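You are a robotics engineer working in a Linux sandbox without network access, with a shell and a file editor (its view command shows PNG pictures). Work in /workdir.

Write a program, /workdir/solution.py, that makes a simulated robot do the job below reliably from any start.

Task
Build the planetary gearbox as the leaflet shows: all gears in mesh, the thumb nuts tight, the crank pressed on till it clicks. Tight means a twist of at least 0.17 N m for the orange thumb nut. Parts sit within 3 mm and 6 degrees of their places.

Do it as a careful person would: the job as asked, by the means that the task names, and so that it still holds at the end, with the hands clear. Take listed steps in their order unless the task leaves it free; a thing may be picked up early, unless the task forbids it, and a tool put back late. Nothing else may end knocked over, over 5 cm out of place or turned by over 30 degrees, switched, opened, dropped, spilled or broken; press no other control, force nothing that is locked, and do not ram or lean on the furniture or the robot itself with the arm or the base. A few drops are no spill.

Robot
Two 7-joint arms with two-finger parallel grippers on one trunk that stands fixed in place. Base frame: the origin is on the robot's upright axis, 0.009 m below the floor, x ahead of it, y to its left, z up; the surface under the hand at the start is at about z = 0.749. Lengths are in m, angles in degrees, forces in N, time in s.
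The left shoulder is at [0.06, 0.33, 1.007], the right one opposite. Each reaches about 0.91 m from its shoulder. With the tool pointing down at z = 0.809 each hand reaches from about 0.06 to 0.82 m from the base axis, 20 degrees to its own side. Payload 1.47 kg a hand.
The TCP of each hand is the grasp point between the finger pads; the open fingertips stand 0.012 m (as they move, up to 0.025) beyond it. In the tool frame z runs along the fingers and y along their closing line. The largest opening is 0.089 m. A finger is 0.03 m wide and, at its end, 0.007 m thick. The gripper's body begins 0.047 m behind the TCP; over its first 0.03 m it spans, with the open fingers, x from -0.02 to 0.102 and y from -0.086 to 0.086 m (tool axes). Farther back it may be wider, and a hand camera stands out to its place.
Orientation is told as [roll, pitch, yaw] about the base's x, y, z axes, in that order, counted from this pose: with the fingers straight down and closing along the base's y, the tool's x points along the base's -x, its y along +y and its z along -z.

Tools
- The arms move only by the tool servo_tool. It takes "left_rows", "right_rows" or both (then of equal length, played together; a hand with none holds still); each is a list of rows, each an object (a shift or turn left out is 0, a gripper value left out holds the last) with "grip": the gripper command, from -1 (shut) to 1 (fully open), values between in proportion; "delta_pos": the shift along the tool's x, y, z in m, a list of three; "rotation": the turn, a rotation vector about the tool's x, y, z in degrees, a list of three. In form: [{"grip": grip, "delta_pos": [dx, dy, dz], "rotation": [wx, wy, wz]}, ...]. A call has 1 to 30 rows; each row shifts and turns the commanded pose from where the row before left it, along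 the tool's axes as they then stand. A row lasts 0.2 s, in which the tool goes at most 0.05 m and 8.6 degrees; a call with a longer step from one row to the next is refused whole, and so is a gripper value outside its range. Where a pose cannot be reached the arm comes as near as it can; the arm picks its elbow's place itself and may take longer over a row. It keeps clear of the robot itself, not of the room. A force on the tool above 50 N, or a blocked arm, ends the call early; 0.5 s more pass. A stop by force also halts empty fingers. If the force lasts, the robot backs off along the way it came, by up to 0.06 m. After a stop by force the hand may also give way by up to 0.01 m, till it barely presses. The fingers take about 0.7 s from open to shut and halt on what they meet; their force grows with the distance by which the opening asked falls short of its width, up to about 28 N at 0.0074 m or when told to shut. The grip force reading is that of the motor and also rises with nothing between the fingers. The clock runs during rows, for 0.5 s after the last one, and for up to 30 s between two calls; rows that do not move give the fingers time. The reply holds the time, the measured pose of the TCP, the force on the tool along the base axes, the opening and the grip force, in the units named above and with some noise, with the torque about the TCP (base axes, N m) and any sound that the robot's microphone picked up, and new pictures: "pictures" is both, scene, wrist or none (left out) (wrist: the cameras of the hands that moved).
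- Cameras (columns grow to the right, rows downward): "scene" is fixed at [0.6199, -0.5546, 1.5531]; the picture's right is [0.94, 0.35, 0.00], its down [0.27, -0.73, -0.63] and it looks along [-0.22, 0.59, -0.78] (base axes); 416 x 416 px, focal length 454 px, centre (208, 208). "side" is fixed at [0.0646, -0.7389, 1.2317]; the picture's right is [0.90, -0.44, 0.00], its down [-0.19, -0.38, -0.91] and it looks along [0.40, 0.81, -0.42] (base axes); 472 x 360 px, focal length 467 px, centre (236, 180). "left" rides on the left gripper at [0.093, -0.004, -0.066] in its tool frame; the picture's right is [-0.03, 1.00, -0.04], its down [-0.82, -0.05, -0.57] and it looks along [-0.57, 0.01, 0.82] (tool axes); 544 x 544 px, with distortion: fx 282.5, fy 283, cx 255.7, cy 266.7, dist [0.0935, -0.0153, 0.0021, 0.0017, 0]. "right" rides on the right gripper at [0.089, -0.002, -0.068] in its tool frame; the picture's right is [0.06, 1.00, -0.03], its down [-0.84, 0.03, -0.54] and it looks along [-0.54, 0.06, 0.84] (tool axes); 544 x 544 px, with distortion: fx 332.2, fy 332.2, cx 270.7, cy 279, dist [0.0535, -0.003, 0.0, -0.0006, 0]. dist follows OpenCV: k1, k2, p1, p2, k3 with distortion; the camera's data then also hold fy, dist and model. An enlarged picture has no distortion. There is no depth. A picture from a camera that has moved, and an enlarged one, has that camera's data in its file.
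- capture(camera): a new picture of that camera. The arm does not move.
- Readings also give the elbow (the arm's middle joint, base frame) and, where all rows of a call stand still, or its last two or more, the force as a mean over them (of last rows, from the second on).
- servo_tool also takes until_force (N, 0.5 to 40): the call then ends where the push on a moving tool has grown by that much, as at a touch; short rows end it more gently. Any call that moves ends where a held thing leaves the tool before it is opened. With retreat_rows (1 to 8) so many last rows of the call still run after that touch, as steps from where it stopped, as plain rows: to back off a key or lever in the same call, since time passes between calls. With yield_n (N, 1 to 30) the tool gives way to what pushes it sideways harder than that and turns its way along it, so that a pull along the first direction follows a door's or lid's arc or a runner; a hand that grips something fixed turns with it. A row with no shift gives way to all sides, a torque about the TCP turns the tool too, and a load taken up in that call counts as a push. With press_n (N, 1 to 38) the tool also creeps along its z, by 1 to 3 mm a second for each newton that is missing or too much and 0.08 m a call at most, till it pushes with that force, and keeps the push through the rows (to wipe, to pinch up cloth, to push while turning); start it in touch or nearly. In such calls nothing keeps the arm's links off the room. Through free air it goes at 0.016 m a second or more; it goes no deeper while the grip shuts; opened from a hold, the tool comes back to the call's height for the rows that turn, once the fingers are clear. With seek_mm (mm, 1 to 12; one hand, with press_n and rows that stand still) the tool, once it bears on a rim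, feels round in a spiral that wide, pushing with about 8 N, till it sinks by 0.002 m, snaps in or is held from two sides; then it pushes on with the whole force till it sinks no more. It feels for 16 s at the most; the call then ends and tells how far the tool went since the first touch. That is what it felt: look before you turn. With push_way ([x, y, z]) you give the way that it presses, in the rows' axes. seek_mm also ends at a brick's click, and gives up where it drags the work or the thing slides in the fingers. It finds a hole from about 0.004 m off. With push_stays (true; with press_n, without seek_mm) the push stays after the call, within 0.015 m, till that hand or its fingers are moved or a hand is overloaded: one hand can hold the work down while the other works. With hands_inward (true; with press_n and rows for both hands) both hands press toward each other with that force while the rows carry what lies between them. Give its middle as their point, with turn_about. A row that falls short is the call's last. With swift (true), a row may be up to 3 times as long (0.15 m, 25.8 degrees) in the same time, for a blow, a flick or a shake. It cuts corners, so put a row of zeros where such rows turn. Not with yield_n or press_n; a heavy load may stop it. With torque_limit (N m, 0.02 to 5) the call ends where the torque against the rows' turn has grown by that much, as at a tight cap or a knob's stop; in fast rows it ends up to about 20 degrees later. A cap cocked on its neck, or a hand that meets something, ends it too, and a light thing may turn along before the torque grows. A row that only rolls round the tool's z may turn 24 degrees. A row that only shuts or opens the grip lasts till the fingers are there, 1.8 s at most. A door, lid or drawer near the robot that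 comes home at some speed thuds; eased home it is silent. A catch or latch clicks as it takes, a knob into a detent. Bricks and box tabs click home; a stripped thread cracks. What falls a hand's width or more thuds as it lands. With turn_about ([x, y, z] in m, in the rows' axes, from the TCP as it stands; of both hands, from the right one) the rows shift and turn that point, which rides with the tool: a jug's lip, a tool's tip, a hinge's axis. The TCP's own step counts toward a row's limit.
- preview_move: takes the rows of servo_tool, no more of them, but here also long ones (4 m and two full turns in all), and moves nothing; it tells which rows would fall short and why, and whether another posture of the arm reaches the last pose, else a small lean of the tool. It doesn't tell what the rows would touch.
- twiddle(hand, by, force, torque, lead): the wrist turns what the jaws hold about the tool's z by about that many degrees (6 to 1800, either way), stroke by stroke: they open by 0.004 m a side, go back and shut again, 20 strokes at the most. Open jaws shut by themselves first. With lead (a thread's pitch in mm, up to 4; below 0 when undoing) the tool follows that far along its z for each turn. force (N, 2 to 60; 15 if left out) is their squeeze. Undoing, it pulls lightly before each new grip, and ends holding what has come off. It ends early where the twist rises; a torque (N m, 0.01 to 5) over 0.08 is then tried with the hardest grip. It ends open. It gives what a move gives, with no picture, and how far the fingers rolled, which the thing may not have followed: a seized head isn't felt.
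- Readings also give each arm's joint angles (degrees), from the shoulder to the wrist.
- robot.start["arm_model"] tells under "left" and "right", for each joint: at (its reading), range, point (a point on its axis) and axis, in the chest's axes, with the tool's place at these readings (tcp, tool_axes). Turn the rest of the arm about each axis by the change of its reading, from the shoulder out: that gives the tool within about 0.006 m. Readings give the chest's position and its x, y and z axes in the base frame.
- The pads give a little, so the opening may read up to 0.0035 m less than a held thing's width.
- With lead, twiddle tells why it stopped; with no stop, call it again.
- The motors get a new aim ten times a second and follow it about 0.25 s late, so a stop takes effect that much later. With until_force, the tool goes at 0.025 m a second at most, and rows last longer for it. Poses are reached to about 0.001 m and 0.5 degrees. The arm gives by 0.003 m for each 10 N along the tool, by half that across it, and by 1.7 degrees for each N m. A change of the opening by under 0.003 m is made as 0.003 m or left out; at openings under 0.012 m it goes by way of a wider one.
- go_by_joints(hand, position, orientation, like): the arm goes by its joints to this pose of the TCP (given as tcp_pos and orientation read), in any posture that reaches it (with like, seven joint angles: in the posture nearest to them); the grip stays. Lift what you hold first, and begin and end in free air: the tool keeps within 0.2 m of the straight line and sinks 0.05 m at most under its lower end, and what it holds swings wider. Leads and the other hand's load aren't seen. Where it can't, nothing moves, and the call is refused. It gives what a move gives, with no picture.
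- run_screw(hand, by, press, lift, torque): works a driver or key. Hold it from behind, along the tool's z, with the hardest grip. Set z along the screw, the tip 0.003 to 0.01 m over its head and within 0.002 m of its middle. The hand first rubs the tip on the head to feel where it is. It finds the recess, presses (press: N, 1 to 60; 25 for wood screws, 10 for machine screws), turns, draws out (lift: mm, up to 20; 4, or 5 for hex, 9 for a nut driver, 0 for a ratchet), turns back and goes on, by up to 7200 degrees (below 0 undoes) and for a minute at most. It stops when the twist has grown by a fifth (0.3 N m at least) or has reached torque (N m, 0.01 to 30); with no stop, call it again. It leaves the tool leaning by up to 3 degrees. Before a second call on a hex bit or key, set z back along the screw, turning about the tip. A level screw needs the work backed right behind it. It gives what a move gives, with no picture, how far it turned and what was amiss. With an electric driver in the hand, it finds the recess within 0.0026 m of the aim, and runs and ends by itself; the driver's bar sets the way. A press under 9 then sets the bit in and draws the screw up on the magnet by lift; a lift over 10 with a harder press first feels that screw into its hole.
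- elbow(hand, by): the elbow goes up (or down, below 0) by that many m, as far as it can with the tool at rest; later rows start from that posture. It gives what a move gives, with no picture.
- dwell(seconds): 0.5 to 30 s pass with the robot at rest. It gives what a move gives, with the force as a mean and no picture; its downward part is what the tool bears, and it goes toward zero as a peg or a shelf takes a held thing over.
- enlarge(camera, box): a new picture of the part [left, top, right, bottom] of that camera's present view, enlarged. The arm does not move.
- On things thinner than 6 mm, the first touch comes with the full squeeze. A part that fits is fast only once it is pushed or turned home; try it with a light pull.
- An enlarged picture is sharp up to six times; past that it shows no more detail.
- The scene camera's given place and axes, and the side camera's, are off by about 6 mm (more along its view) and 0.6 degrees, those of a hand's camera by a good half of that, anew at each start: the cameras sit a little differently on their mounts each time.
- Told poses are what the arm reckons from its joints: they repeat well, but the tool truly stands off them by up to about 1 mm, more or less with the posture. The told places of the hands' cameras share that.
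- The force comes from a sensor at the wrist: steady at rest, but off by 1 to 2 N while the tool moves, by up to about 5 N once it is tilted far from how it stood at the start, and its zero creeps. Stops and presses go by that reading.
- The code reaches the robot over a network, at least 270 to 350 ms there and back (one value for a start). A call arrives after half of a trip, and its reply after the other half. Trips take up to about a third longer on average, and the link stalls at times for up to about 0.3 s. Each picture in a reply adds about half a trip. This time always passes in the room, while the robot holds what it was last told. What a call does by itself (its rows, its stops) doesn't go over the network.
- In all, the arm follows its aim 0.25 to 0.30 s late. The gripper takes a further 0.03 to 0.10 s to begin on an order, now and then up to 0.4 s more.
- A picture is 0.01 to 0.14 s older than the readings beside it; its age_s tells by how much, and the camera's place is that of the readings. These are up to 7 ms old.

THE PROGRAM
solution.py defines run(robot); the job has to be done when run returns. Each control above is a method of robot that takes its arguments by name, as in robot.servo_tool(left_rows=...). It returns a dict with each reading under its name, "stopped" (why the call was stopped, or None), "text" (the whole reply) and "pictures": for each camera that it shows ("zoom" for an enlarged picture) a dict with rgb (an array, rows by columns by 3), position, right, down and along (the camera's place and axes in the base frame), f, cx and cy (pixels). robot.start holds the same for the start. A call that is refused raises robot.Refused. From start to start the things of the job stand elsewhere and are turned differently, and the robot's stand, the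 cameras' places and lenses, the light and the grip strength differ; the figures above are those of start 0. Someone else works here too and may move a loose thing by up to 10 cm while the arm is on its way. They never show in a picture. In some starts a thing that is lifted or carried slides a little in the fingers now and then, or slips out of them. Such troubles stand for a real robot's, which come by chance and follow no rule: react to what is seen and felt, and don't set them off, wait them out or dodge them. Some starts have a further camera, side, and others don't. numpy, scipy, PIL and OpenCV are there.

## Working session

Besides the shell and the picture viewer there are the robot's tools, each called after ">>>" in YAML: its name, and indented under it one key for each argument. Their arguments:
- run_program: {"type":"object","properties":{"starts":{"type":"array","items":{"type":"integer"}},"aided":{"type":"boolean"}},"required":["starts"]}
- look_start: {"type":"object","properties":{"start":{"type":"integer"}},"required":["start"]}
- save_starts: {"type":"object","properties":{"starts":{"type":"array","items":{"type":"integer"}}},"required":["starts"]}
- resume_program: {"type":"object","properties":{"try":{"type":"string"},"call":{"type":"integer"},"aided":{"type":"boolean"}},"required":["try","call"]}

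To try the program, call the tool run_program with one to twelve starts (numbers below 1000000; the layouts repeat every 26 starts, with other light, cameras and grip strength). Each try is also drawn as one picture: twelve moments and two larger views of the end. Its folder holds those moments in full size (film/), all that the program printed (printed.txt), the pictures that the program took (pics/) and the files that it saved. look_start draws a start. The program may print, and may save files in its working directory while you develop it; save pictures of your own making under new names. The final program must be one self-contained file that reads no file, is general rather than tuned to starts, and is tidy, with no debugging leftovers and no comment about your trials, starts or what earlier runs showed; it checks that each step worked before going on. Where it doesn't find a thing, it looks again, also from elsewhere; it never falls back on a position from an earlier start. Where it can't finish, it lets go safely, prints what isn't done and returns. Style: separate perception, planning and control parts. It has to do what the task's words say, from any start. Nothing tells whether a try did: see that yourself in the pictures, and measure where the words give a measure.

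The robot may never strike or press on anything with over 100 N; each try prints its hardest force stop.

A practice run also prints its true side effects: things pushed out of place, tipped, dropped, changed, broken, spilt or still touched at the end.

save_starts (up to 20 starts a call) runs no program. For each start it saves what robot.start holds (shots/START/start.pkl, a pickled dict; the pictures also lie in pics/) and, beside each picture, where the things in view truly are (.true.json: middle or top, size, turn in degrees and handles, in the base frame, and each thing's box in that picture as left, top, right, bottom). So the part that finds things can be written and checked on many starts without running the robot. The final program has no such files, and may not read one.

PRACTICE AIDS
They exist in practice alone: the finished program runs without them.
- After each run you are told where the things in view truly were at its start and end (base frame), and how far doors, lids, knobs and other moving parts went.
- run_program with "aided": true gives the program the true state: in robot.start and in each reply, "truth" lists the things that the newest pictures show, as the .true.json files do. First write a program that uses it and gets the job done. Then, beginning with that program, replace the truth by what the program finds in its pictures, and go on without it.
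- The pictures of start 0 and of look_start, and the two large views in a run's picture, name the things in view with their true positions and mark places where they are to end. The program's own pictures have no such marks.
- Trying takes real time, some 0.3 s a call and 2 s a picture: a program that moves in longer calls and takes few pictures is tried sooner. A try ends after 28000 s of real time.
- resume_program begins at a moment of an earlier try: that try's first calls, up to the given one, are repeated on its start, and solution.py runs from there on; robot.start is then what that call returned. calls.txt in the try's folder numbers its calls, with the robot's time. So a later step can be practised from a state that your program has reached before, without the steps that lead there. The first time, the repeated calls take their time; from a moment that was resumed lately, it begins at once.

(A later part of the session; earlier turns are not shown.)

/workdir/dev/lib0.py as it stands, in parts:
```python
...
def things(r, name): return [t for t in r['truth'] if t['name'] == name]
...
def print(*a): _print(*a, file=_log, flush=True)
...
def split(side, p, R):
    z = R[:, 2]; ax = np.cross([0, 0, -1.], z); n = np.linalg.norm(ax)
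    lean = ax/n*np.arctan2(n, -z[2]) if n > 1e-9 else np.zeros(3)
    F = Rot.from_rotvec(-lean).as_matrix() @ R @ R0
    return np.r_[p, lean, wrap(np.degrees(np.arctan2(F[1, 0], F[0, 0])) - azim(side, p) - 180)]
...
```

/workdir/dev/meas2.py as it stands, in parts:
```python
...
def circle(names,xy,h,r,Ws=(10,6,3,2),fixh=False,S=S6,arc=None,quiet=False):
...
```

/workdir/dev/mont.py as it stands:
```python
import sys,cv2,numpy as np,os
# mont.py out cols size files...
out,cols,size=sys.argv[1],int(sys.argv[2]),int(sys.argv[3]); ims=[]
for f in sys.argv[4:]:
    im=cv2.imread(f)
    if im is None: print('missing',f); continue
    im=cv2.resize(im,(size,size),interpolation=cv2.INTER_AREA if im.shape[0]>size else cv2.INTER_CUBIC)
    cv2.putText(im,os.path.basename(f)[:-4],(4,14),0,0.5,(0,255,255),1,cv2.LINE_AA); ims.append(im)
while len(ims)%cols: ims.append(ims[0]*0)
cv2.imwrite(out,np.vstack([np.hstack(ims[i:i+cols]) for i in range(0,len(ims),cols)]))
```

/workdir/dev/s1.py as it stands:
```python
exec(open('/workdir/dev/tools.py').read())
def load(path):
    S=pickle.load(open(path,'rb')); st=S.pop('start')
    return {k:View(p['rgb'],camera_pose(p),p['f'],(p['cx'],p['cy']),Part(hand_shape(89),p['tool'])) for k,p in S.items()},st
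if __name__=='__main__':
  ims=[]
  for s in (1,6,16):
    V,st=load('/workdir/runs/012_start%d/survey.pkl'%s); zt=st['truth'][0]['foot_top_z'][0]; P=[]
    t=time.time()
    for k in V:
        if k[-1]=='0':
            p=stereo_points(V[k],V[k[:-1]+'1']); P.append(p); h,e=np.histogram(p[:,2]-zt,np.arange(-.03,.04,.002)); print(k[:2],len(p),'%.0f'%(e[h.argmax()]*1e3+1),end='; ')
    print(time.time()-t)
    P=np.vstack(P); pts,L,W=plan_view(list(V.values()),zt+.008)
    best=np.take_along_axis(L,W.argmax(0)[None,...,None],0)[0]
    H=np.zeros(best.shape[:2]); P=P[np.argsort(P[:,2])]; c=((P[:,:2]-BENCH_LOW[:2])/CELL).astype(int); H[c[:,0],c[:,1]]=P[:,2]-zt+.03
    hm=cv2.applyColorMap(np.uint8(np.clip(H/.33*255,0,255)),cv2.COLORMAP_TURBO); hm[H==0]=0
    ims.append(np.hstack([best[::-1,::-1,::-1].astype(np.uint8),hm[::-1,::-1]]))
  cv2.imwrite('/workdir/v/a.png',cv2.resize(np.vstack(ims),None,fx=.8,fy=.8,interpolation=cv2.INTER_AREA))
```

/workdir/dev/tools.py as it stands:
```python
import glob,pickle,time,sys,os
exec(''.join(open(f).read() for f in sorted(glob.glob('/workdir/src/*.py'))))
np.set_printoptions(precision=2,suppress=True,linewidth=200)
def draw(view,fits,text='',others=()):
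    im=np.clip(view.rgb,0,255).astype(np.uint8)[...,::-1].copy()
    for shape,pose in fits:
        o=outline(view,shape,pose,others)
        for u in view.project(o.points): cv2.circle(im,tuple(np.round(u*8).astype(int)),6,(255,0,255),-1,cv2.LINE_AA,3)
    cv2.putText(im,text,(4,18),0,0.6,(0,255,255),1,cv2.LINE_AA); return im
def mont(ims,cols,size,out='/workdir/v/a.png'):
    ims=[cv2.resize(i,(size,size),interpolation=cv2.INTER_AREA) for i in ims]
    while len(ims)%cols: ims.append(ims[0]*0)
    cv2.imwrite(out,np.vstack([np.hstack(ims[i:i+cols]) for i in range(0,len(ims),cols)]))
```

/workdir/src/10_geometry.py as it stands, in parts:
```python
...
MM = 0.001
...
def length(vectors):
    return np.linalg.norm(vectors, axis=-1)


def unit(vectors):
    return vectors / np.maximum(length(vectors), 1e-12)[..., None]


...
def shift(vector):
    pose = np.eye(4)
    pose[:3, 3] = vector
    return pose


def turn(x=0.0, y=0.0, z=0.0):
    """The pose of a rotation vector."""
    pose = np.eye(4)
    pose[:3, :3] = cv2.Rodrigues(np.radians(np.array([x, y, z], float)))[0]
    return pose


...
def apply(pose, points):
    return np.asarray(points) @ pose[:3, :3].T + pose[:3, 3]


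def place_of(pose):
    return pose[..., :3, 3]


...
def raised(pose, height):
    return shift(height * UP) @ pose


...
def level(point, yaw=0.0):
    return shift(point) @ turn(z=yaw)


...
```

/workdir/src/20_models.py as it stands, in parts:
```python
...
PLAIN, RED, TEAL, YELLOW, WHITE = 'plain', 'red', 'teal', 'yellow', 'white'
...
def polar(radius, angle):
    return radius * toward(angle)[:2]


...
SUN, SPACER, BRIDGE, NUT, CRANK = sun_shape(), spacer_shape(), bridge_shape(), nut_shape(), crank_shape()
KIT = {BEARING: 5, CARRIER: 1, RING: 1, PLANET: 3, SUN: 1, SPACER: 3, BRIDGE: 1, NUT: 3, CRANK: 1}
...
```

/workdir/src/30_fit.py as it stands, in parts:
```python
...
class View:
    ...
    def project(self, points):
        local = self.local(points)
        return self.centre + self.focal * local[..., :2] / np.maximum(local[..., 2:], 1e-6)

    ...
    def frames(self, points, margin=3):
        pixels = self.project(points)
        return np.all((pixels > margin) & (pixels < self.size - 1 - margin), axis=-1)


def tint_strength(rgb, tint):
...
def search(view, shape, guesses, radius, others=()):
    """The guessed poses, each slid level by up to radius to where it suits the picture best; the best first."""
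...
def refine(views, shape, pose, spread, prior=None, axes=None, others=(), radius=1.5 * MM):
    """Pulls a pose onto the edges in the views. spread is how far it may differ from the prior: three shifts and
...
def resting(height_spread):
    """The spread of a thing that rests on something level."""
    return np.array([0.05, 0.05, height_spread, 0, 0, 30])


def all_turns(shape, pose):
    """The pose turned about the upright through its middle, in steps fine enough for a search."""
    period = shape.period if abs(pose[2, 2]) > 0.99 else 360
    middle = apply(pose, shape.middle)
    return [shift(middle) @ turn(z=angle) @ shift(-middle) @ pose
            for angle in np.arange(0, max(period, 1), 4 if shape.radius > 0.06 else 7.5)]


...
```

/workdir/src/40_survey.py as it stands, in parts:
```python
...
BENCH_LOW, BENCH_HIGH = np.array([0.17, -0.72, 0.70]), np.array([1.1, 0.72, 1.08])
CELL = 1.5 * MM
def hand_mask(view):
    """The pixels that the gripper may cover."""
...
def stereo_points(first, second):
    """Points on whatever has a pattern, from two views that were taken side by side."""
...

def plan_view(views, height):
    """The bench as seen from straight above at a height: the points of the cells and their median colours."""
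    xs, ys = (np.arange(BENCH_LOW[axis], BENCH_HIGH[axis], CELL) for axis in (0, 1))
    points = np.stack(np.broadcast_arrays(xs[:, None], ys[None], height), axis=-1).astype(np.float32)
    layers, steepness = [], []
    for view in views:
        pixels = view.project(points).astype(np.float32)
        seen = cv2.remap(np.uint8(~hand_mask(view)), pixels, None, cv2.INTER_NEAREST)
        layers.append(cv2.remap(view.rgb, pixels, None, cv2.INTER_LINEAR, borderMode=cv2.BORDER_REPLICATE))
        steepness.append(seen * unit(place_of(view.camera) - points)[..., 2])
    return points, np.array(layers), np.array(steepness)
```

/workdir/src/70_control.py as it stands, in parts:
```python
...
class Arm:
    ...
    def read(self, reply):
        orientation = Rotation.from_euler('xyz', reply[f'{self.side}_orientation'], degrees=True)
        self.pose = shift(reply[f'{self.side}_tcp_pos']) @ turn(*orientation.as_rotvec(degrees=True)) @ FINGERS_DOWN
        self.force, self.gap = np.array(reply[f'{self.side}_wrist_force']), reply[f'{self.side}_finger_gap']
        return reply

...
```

View /workdir/v/a.png

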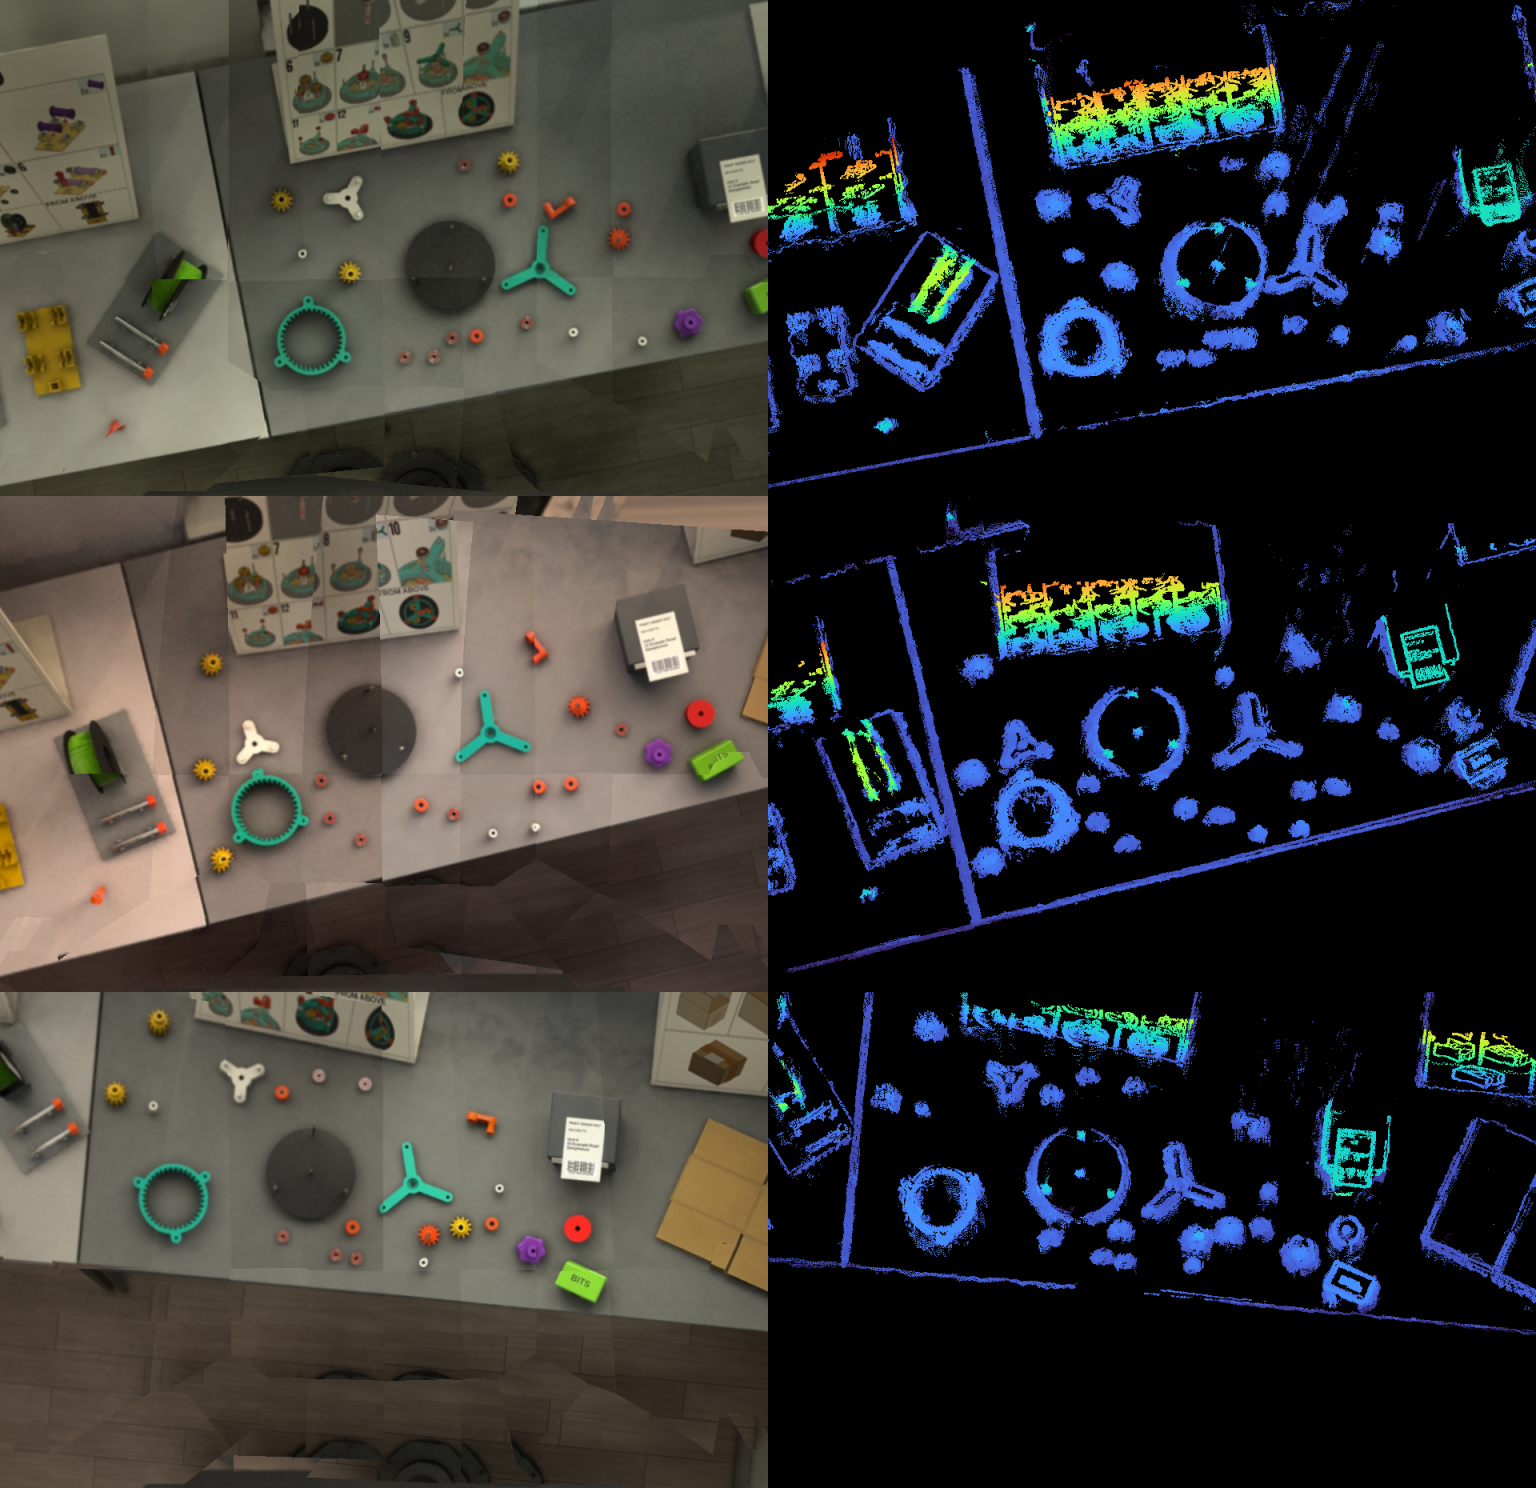

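```bash
cd /workdir && python3 - <<'EOF'
s=open('src/40_survey.py').read()
s=s[:s.index('def plan_view')]
s+='''def commonest_height(points):
    counts, edges = np.histogram(points[:, 2], np.arange(BENCH_LOW[2], BENCH_LOW[2] + 0.1, 2 * MM))
    return edges[np.convolve(counts, np.hanning(9), 'same').argmax()]


class PlanView:
    """The bench as seen from straight above, each cell taken from the views that see it most steeply."""

    def __init__(self, views, table):
        xs, ys = (np.arange(BENCH_LOW[axis], BENCH_HIGH[axis], CELL) for axis in (0, 1))
        self.points = np.stack(np.broadcast_arrays(xs[:, None], ys[None], table + 10 * MM), axis=-1)
        total, weights = 0.0, 1e-30
        for view in views:
            pixels = view.project(self.points).astype(np.float32)
            free = cv2.distanceTransform(np.pad(np.uint8(~hand_mask(view))[1:-1, 1:-1], 1), cv2.DIST_L2, 3)
            weight = (np.minimum(cv2.remap(free, pixels, None, cv2.INTER_LINEAR) / 40, 1) ** 4
                      * unit(place_of(view.camera) - self.points)[..., 2] ** 24)[..., None]
            total = total + weight * cv2.remap(view.rgb, pixels, None, cv2.INTER_LINEAR)
            weights = weights + weight
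        self.rgb = (total / weights).astype(np.float32)

    def cells(self, points):
        """The columns and rows of points."""
        return ((points[..., :2] - BENCH_LOW[:2]) / CELL).round().astype(np.int32)[..., ::-1]

    def dark_discs(self, radius):
        """The places where a disc of this radius is most evenly darker than what lies round it, the best first."""
        light = cv2.GaussianBlur(tint_strength(self.rgb, PLAIN), (0, 0), 1)
        votes = 0.0
        for angle in range(0, 360, 10):
            inner, outer = (np.roll(light, -np.round(polar(radius + step, angle) / CELL).astype(int), (0, 1))
                            for step in (-8 * MM, 14 * MM))
            votes = votes + np.clip(outer - inner, -0.2, 0.2) - np.abs(inner - light).clip(0, 0.5) / 3
        for _ in range(3):
            best = self.points[np.unravel_index(votes.argmax(), votes.shape)]
            votes[length(self.points - best) < radius] = -np.inf
            yield best

    def patches(self, tint, known):
        """Middle and radius of each patch of a tint that isn't one of the known things."""
        strength = tint_strength(self.rgb, tint)
        offset = 3 if tint == WHITE else -1
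        background = cv2.medianBlur(np.uint8(np.clip((strength - offset) * 90, 0, 255)), 61) / 90 + offset
        mask = np.uint8(strength - background > {RED: 0.08, TEAL: 0.12, YELLOW: 0.15, WHITE: 0.2}[tint])
        if tint == WHITE:
            mask &= tint_strength(self.rgb, PLAIN) - strength < 0.2
        taken = np.zeros_like(mask)
        for thing in known:
            for solid in thing.shape.solids:
                cv2.fillConvexPoly(taken, cv2.convexHull(self.cells(apply(thing.pose, solid.corners))), 1)
        mask = cv2.morphologyEx(mask, cv2.MORPH_CLOSE, np.ones((3, 3))) & ~cv2.dilate(taken, np.ones((7, 7)))
        for contour in cv2.findContours(mask, cv2.RETR_EXTERNAL, cv2.CHAIN_APPROX_SIMPLE)[0]:
            (column, row), radius = cv2.minEnclosingCircle(contour)
            if cv2.contourArea(cv2.convexHull(contour)) * CELL ** 2 > 40 * MM ** 2:
                yield self.points[round(row), round(column)], radius * CELL


'''
open('src/40_survey.py','w').write(s)
EOF
cat > dev/s2.py <<'EOF'
exec(open('/workdir/dev/s1.py').read().split("if __name__")[0])
ims=[]
for s in (1,6,16):
    V,st=load('/workdir/runs/012_start%d/survey.pkl'%s); zt=st['truth'][0]['foot_top_z'][0]
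    K=[a+n for a in 'lr' for n in 'CDEF']
    P=np.vstack([stereo_points(V[k+'0'],V[k+'1']) for k in K]); z=commonest_height(P); print('table err',z-zt); z-=0.004
    t=time.time(); views=[V[k+'0'] for k in K]; pv=PlanView(views,z); print(time.time()-t)
    im=pv.rgb[...,::-1].astype(np.uint8).copy()
    b=list(pv.dark_discs(.084)); print(b[0],st['truth'][0]['centre'],time.time()-t); cv2.circle(im,tuple(pv.cells(b[0])),56,(255,0,255),1)
    tree=cKDTree(P[:,:2])
    for tint,col in ((RED,(0,0,255)),(TEAL,(255,255,0)),(YELLOW,(0,255,255)),(WHITE,(255,255,255))):
        for c,r in pv.patches(tint,[]):
            vs=sorted([v for v in V.values() if v.frames(c,20) and not hand_mask(v)[tuple(v.project(c).astype(int)[::-1])]],key=lambda v:-unit(place_of(v.camera)-c)[2])[:2]
            res=[]
            for sh in KIT:
                rr=length((sh.corners-sh.middle)[:,:2]).max()
                if sh.tint!=tint or not(.6*rr<r<1.3*rr+.008) or not vs: continue
                g=level([*c[:2],z]); gs=all_turns(sh,g)
                if sh is CRANK: gs=sum((all_turns(sh,raised(g,.0095)@turn(x=q)@shift(-sh.middle)) for q in (90,-90)),[])
                f=search(vs[0],sh,gs,.008+.25*rr)[0]; sc=[f.score]+[search(v,sh,[f.pose],.01)[0].score for v in vs[1:]]
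                res.append((np.mean(sc),sh.name,refine([vs[0]],sh,f.pose,resting(.005)).score))
            res.sort(reverse=True)
            cv2.circle(im,tuple(pv.cells(c)),int(r/CELL)+2,col,1)
            if res:
                tr=[t['name'] for t in st['truth'] if length(np.array(t['centre'][:2])-c[:2])<.02]
                cv2.putText(im,'%s%.0f'%(res[0][1][:2],res[0][0]*100),tuple(pv.cells(c)+[8,-8]),0,.4,col,1,cv2.LINE_AA)
                if s==16 or len(res)>1 and res[0][0]<res[1][0]+.15: print(tr,c[:2],[(n,round(a,2).item(),round(b,2).item()) for a,n,b in res])
    print(time.time()-t); ims.append(im)
cv2.imwrite('/workdir/v/a.png',np.vstack(ims))
EOF
python3 dev/s2.py
```

```text
table err 0.01100000000000001
0.5535154342651367
[ 0.6  -0.13  0.76] [0.605, -0.124, 0.779] 0.6407854557037354
[] [1.09 0.18] [('bearing', 0.31, 0.43), ('thumb nut', 0.31, 0.49), ('sun gear', 0.22, 0.14)]
[] [1.09 0.04] [('bearing', 0.21, 0.29), ('thumb nut', 0.16, 0.4)]
[] [ 1.06 -0.25] [('bearing', 0.3, 0.24), ('thumb nut', 0.21, 0.28)]
[] [ 1.  -0.2] [('bearing', 0.41, 0.54), ('thumb nut', 0.36, 0.29)]
[] [ 0.95 -0.19] [('thumb nut', 0.29, 0.29), ('sun gear', 0.27, 0.37), ('bearing', 0.24, 0.31)]
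[] [0.95 0.04] [('bearing', 0.36, 0.41), ('thumb nut', 0.31, 0.35)]
[] [0.93 0.58] [('bearing', 0.18, 0.2), ('sun gear', 0.14, 0.16), ('thumb nut', 0.13, 0.0)]
[] [0.89 0.01] [('bearing', 0.22, 0.37), ('thumb nut', 0.19, 0.34)]
[] [ 0.89 -0.18] [('bearing', 0.35, 0.31), ('thumb nut', 0.33, 0.28), ('sun gear', 0.33, 0.36)]
[] [ 0.89 -0.06] [('thumb nut', 0.41, 0.4), ('bearing', 0.39, 0.38), ('sun gear', 0.36, 0.29)]
[] [0.88 0.1 ] [('bearing', 0.35, 0.37), ('thumb nut', 0.29, 0.31)]
[] [0.88 0.64] [('crank', 0.22, 0.36), ('sun gear', 0.19, 0.11)]
[] [ 0.86 -0.05] [('thumb nut', 0.37, 0.29), ('bearing', 0.33, 0.31)]
[] [0.85 0.05] [('thumb nut', 0.35, 0.4), ('sun gear', 0.33, 0.34), ('crank', 0.32, 0.4), ('bearing', 0.32, 0.42)]
[] [0.86 0.65] [('sun gear', 0.19, 0.09), ('crank', 0.19, 0.27)]
[] [0.81 0.53] [('bearing', 0.28, 0.4), ('thumb nut', 0.21, 0.3)]
['red bearing'] [ 0.79 -0.15] [('thumb nut', 0.52, 0.38), ('bearing', 0.46, 0.58)]
[] [0.78 0.57] [('crank', 0.33, 0.34), ('sun gear', 0.31, 0.21), ('bearing', 0.24, 0.38), ('thumb nut', 0.2, 0.3)]
[] [0.76 0.6 ] [('crank', 0.33, 0.38), ('sun gear', 0.32, 0.15)]
[] [ 0.72 -0.24] [('thumb nut', 0.62, 0.88), ('bearing', 0.47, 0.42), ('sun gear', 0.32, 0.24), ('crank', 0.27, 0.08)]
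[] [ 0.7  -0.45] [('thumb nut', 0.63, 0.81), ('bearing', 0.49, 0.32), ('sun gear', 0.35, 0.25), ('crank', 0.28, 0.21)]
[] [0.67 0.68] [('crank', 0.3, 0.49), ('sun gear', 0.28, 0.27)]
['sun gear'] [ 0.65 -0.44] [('sun gear', 0.46, 0.92), ('crank', 0.31, 0.32), ('thumb nut', 0.31, 0.23)]
[] [ 0.64 -0.71] [('crank', 0.41, 0.26), ('sun gear', 0.34, 0.3)]
['red bearing'] [ 0.49 -0.27] [('thumb nut', 0.52, 0.5), ('bearing', 0.47, 0.51), ('sun gear', 0.2, 0.14)]
[] [ 0.49 -0.57] [('sun gear', 0.24, 0.17), ('crank', 0.18, 0.2)]
['red bearing'] [ 0.47 -0.13] [('thumb nut', 0.56, 0.54), ('bearing', 0.46, 0.54)]
[] [0.45 0.41] [('thumb nut', 0.47, 0.19), ('bearing', 0.32, 0.32), ('sun gear', 0.24, 0.13)]
['red bearing'] [ 0.43 -0.04] [('thumb nut', 0.5, 0.48), ('bearing', 0.44, 0.52), ('sun gear', 0.23, 0.2)]
['red bearing'] [ 0.43 -0.09] [('thumb nut', 0.51, 0.52), ('bearing', 0.47, 0.65)]
[] [0.4  0.44] [('thumb nut', 0.47, 0.37), ('bearing', 0.33, 0.34), ('sun gear', 0.21, 0.2)]
[] [ 0.3  -0.06] [('bearing', 0.14, 0.15), ('thumb nut', 0.09, 0.0)]
[] [0.28 0.55] [('bearing', 0.05, 0.0), ('thumb nut', 0.02, 0.0)]
[] [0.29 0.51] [('sun gear', 0.29, 0.23), ('crank', 0.24, 0.32)]
[] [ 0.28 -0.06] [('bearing', 0.16, 0.13), ('thumb nut', 0.1, 0.01)]
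[] [ 0.28 -0.05] [('bearing', 0.18, 0.2), ('thumb nut', 0.1, 0.01)]
['ring gear'] [0.46 0.13] [('ring gear', 0.49, 0.83), ('bridge', 0.36, 0.4)]
9.751551866531372
table err 0.0040000000000000036
0.46382951736450195
[0.66 0.02 0.75] [0.659, 0.026, 0.781] 0.5453212261199951
[] [1.08 0.18] [('crank', 0.17, 0.34), ('sun gear', 0.17, 0.15), ('bearing', 0.14, 0.0), ('thumb nut', 0.14, 0.0)]
[] [1.01 0.13] [('bearing', 0.27, 0.19), ('thumb nut', 0.14, 0.13)]
[] [ 0.98 -0.08] [('thumb nut', 0.32, 0.53), ('crank', 0.3, 0.28), ('bearing', 0.28, 0.23), ('sun gear', 0.23, 0.23)]
[] [0.96 0.17] [('bearing', 0.34, 0.23), ('thumb nut', 0.32, 0.16)]
[] [ 0.94 -0.08] [('thumb nut', 0.28, 0.27), ('sun gear', 0.25, 0.27), ('bearing', 0.23, 0.38)]
[] [0.9  0.12] [('bearing', 0.3, 0.22), ('thumb nut', 0.23, 0.26)]
[] [0.89 0.04] [('crank', 0.47, 0.37), ('thumb nut', 0.4, 0.36), ('bearing', 0.37, 0.29), ('sun gear', 0.37, 0.34)]
[] [0.88 0.22] [('bearing', 0.35, 0.26), ('thumb nut', 0.28, 0.2)]
[] [ 0.88 -0.08] [('thumb nut', 0.37, 0.36), ('bearing', 0.36, 0.35)]
[] [0.88 0.08] [('bearing', 0.33, 0.37), ('thumb nut', 0.24, 0.23)]
[] [0.87 0.04] [('thumb nut', 0.41, 0.34), ('bearing', 0.32, 0.3)]
[] [0.86 0.15] [('bearing', 0.36, 0.36), ('thumb nut', 0.32, 0.23), ('crank', 0.31, 0.42), ('sun gear', 0.27, 0.28)]
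[] [ 0.69 -0.59] [('sun gear', 0.37, 0.31), ('crank', 0.34, 0.21)]
['red bearing'] [ 0.66 -0.45] [('thumb nut', 0.59, 0.6), ('bearing', 0.45, 0.48)]
[] [ 0.62 -0.51] [('sun gear', 0.23, 0.15), ('crank', 0.16, 0.32)]
['red bearing'] [0.57 0.12] [('thumb nut', 0.56, 0.39), ('bearing', 0.48, 0.49)]
['red bearing'] [ 0.5  -0.13] [('thumb nut', 0.59, 0.35), ('bearing', 0.53, 0.6)]
[] [0.49 0.51] [('bearing', 0.26, 0.3), ('sun gear', 0.19, 0.16), ('thumb nut', 0.17, 0.25)]
['red bearing'] [0.49 0.1 ] [('thumb nut', 0.59, 0.54), ('bearing', 0.49, 0.63), ('sun gear', 0.23, 0.1)]
['red bearing'] [0.45 0.04] [('thumb nut', 0.54, 0.38), ('bearing', 0.49, 0.46), ('sun gear', 0.23, 0.2)]
[] [0.34 0.17] [('crank', 0.15, 0.1), ('sun gear', 0.15, 0.08), ('thumb nut', 0.12, 0.03)]
[] [0.31 0.24] [('bearing', 0.24, 0.21), ('thumb nut', 0.17, 0.16)]
[] [ 0.25 -0.68] [('sun gear', 0.13, 0.15), ('bearing', 0.12, 0.11), ('crank', 0.09, 0.32), ('thumb nut', 0.08, 0.17)]
[] [0.23 0.  ] [('bearing', 0.19, 0.2), ('thumb nut', 0.14, 0.07)]
[] [0.23 0.55] [('bearing', 0.18, 0.16), ('crank', 0.18, 0.42), ('sun gear', 0.18, 0.12), ('thumb nut', 0.14, 0.15)]
[] [ 0.22 -0.71] [('bearing', 0.07, 0.03), ('thumb nut', 0.05, 0.0)]
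[] [ 0.97 -0.08] [('bridge', 0.24, 0.22), ('ring gear', 0.12, 0.08)]
9.66565465927124
table err 0.0050000000000000044
0.45945167541503906
[0.76 0.14 0.75] [0.758, 0.135, 0.773] 0.5435755252838135
[] [1.1  0.14] [('bearing', 0.4, 0.31)]
[] [1.09 0.01] [('thumb nut', 0.31, 0.34), ('sun gear', 0.29, 0.26), ('bearing', 0.25, 0.29)]
[] [1.08 0.18] [('bearing', 0.31, 0.32), ('thumb nut', 0.24, 0.29)]
[] [1.08 0.24] [('crank', 0.27, 0.38), ('sun gear', 0.25, 0.19)]
[] [1.08 0.14] [('crank', 0.49, 0.59), ('thumb nut', 0.47, 0.37), ('bearing', 0.4, 0.3), ('sun gear', 0.32, 0.24)]
[] [1.06 0.02] [('bearing', 0.33, 0.23), ('thumb nut', 0.22, 0.3)]
[] [1.06 0.14] [('thumb nut', 0.42, 0.14), ('bearing', 0.33, 0.27)]
[] [1.05 0.12] [('thumb nut', 0.42, 0.13), ('bearing', 0.3, 0.42)]
[] [1.04 0.24] [('bearing', 0.28, 0.38), ('thumb nut', 0.22, 0.18)]
[] [1.03 0.01] [('thumb nut', 0.37, 0.39), ('bearing', 0.32, 0.34)]
[] [1.02 0.03] [('bearing', 0.3, 0.26), ('thumb nut', 0.26, 0.25)]
[] [ 1.   -0.02] [('bearing', 0.31, 0.26), ('thumb nut', 0.29, 0.26)]
[] [ 0.97 -0.63] [('crank', 0.21, 0.38)]
['red bearing'] [0.94 0.12] [('bearing', 0.51, 0.62), ('thumb nut', 0.35, 0.5)]
['red bearing'] [0.92 0.03] [('bearing', 0.5, 0.62), ('thumb nut', 0.36, 0.54)]
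[] [0.91 0.19] [('thumb nut', 0.63, 0.63), ('bearing', 0.48, 0.45), ('crank', 0.26, 0.2), ('sun gear', 0.22, 0.21)]
[] [0.89 0.61] [('thumb nut', 0.47, 0.2), ('bearing', 0.29, 0.45), ('sun gear', 0.19, 0.17)]
[] [ 0.85 -0.18] [('crank', 0.6, 0.84), ('sun gear', 0.25, 0.25)]
[] [0.84 0.58] [('thumb nut', 0.47, 0.17), ('bearing', 0.3, 0.49), ('sun gear', 0.19, 0.15)]
[] [ 0.66 -0.2 ] [('thumb nut', 0.61, 0.9), ('bearing', 0.48, 0.46), ('sun gear', 0.29, 0.16)]
[] [0.66 0.06] [('thumb nut', 0.6, 0.78), ('bearing', 0.43, 0.28), ('sun gear', 0.31, 0.22)]
['red bearing'] [0.64 0.19] [('thumb nut', 0.55, 0.47), ('bearing', 0.5, 0.49), ('sun gear', 0.22, 0.16)]
[] [ 0.65 -0.36] [('sun gear', 0.38, 0.25), ('crank', 0.32, 0.11)]
['sun gear'] [ 0.64 -0.09] [('sun gear', 0.53, 0.95), ('thumb nut', 0.35, 0.21), ('crank', 0.3, 0.19)]
['red bearing'] [0.61 0.09] [('thumb nut', 0.54, 0.44), ('bearing', 0.51, 0.57), ('sun gear', 0.24, 0.18)]
['red bearing'] [0.6  0.05] [('bearing', 0.54, 0.49), ('thumb nut', 0.54, 0.42), ('sun gear', 0.21, 0.22)]
[] [ 0.61 -0.28] [('sun gear', 0.22, 0.19), ('crank', 0.18, 0.31)]
['three-armed bridge'] [ 0.74 -0.05] [('bridge', 0.73, 0.94), ('ring gear', 0.12, 0.06)]
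['ring gear'] [0.71 0.39] [('ring gear', 0.52, 0.77), ('bridge', 0.31, 0.3)]
[] [1.06 0.14] [('planet gear', 0.25, 0.2)]
['planet gear'] [1.04 0.42] [('planet gear', 0.53, 0.72)]
[] [ 0.99 -0.61] [('planet gear', 0.18, 0.16)]
[] [ 0.96 -0.65] [('planet gear', 0.22, 0.22)]
[] [0.94 0.72] [('planet gear', 0.21, 0.17)]
['planet gear'] [0.91 0.5 ] [('planet gear', 0.53, 0.6)]
[] [ 0.84 -0.61] [('planet gear', 0.18, 0.14)]
['planet gear'] [ 0.66 -0.14] [('planet gear', 0.51, 0.88)]
[] [ 0.64 -0.53] [('planet gear', 0.15, 0.13)]
[] [1.07 0.12] [('spacer', 0.44, 0.46)]
[] [ 1.08 -0.68] [('planet carrier', 0.32, 0.25)]
[] [1.07 0.02] [('planet carrier', 0.35, 0.34)]
[] [ 1.03 -0.62] [('spacer', 0.32, 0.47)]
[] [ 1.04 -0.07] [('planet carrier', 0.27, 0.24)]
[] [ 0.97 -0.62] [('spacer', 0.35, 0.35)]
['red bearing'] [0.94 0.12] [('spacer', 0.46, 0.22)]
['red bearing'] [0.93 0.03] [('spacer', 0.45, 0.49)]
['planet carrier'] [0.94 0.27] [('planet carrier', 0.73, 0.74)]
['white spacer'] [0.88 0.43] [('spacer', 0.63, 0.7)]
[] [0.89 0.55] [('planet carrier', 0.33, 0.26)]
[] [0.87 0.64] [('planet carrier', 0.31, 0.19)]
[] [0.82 0.61] [('planet carrier', 0.32, 0.25)]
[] [0.79 0.56] [('planet carrier', 0.27, 0.23)]
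[] [ 0.8  -0.38] [('planet carrier', 0.35, 0.42)]
['white spacer'] [ 0.73 -0.22] [('spacer', 0.71, 0.78)]
[] [ 0.68 -0.11] [('spacer', 0.33, 0.19)]
[] [0.61 0.6 ] [('planet carrier', 0.3, 0.16)]
[] [0.59 0.54] [('spacer', 0.32, 0.18)]
['white spacer'] [ 0.59 -0.08] [('spacer', 0.72, 0.82)]
[] [ 0.51 -0.32] [('planet carrier', 0.28, 0.2)]
[] [ 0.49 -0.43] [('planet carrier', 0.28, 0.2)]
[] [0.31 0.04] [('spacer', 0.16, 0.22)]
[] [0.31 0.09] [('spacer', 0.16, 0.04)]
[] [ 0.25 -0.69] [('planet carrier', 0.22, 0.24)]
[] [ 0.22 -0.  ] [('spacer', 0.3, 0.53)]
[] [ 0.21 -0.17] [('planet carrier', 0.24, 0.13)]
[] [0.21 0.33] [('planet carrier', 0.27, 0.19)]
[] [0.21 0.15] [('planet carrier', 0.26, 0.22)]
[] [0.18 0.59] [('spacer', 0.18, 0.12)]
7.478632211685181
```

View /workdir/v/a.png

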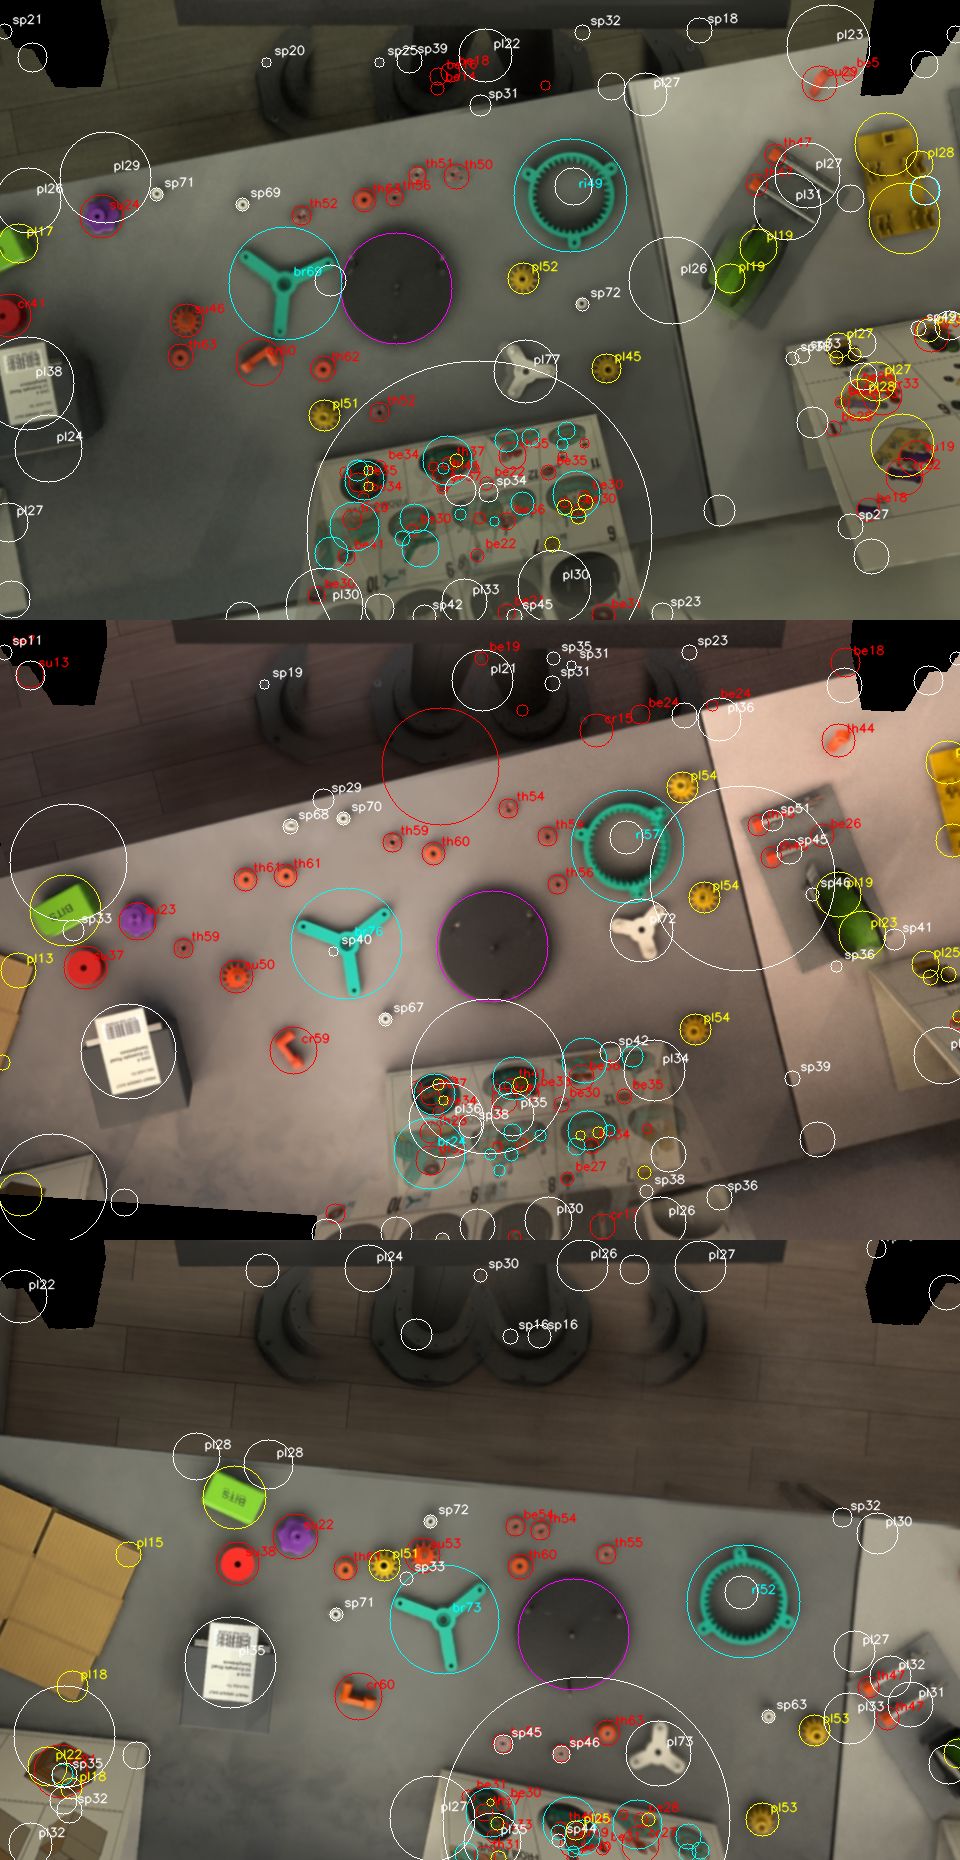

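```bash
cd /workdir && ls runs/006_start0/*.png | xargs -n1 basename | tr '\n' ' '; python3 dev/mont.py v/a.png 3 540 runs/006_start0/nut_0.png runs/006_start0/nut_1.png runs/006_start0/nut_2.png runs/006_start0/crank_0.png runs/006_start0/crank_2.png runs/006_start0/crank_3.png
```

```text
base_0.png base_1.png base_2.png base_top.png bearing_0.png bearing_1.png bearing_top.png bridge_0.png bridge_1.png bridge_top.png carrier_0.png carrier_1.png carrier_top.png crank_0.png crank_1.png crank_2.png crank_top.png film.png nut_0.png nut_1.png nut_top.png pin.png planet_0.png planet_1.png planet_top.png ring_0.png ring_1.png ring_top.png spacer_0.png spacer_1.png spacer_top.png stud0.png stud1.png stud2.png sun_0.png sun_1.png sun_2.png sun_top.png missing runs/006_start0/nut_2.png
missing runs/006_start0/crank_3.png[ WARN:0@0.030] global loadsave.cpp:275 findDecoder imread_('runs/006_start0/nut_2.png'): can't open/read file: check file path/integrity
[ WARN:0@0.043] global loadsave.cpp:275 findDecoder imread_('runs/006_start0/crank_3.png'): can't open/read file: check file path/integrity
```

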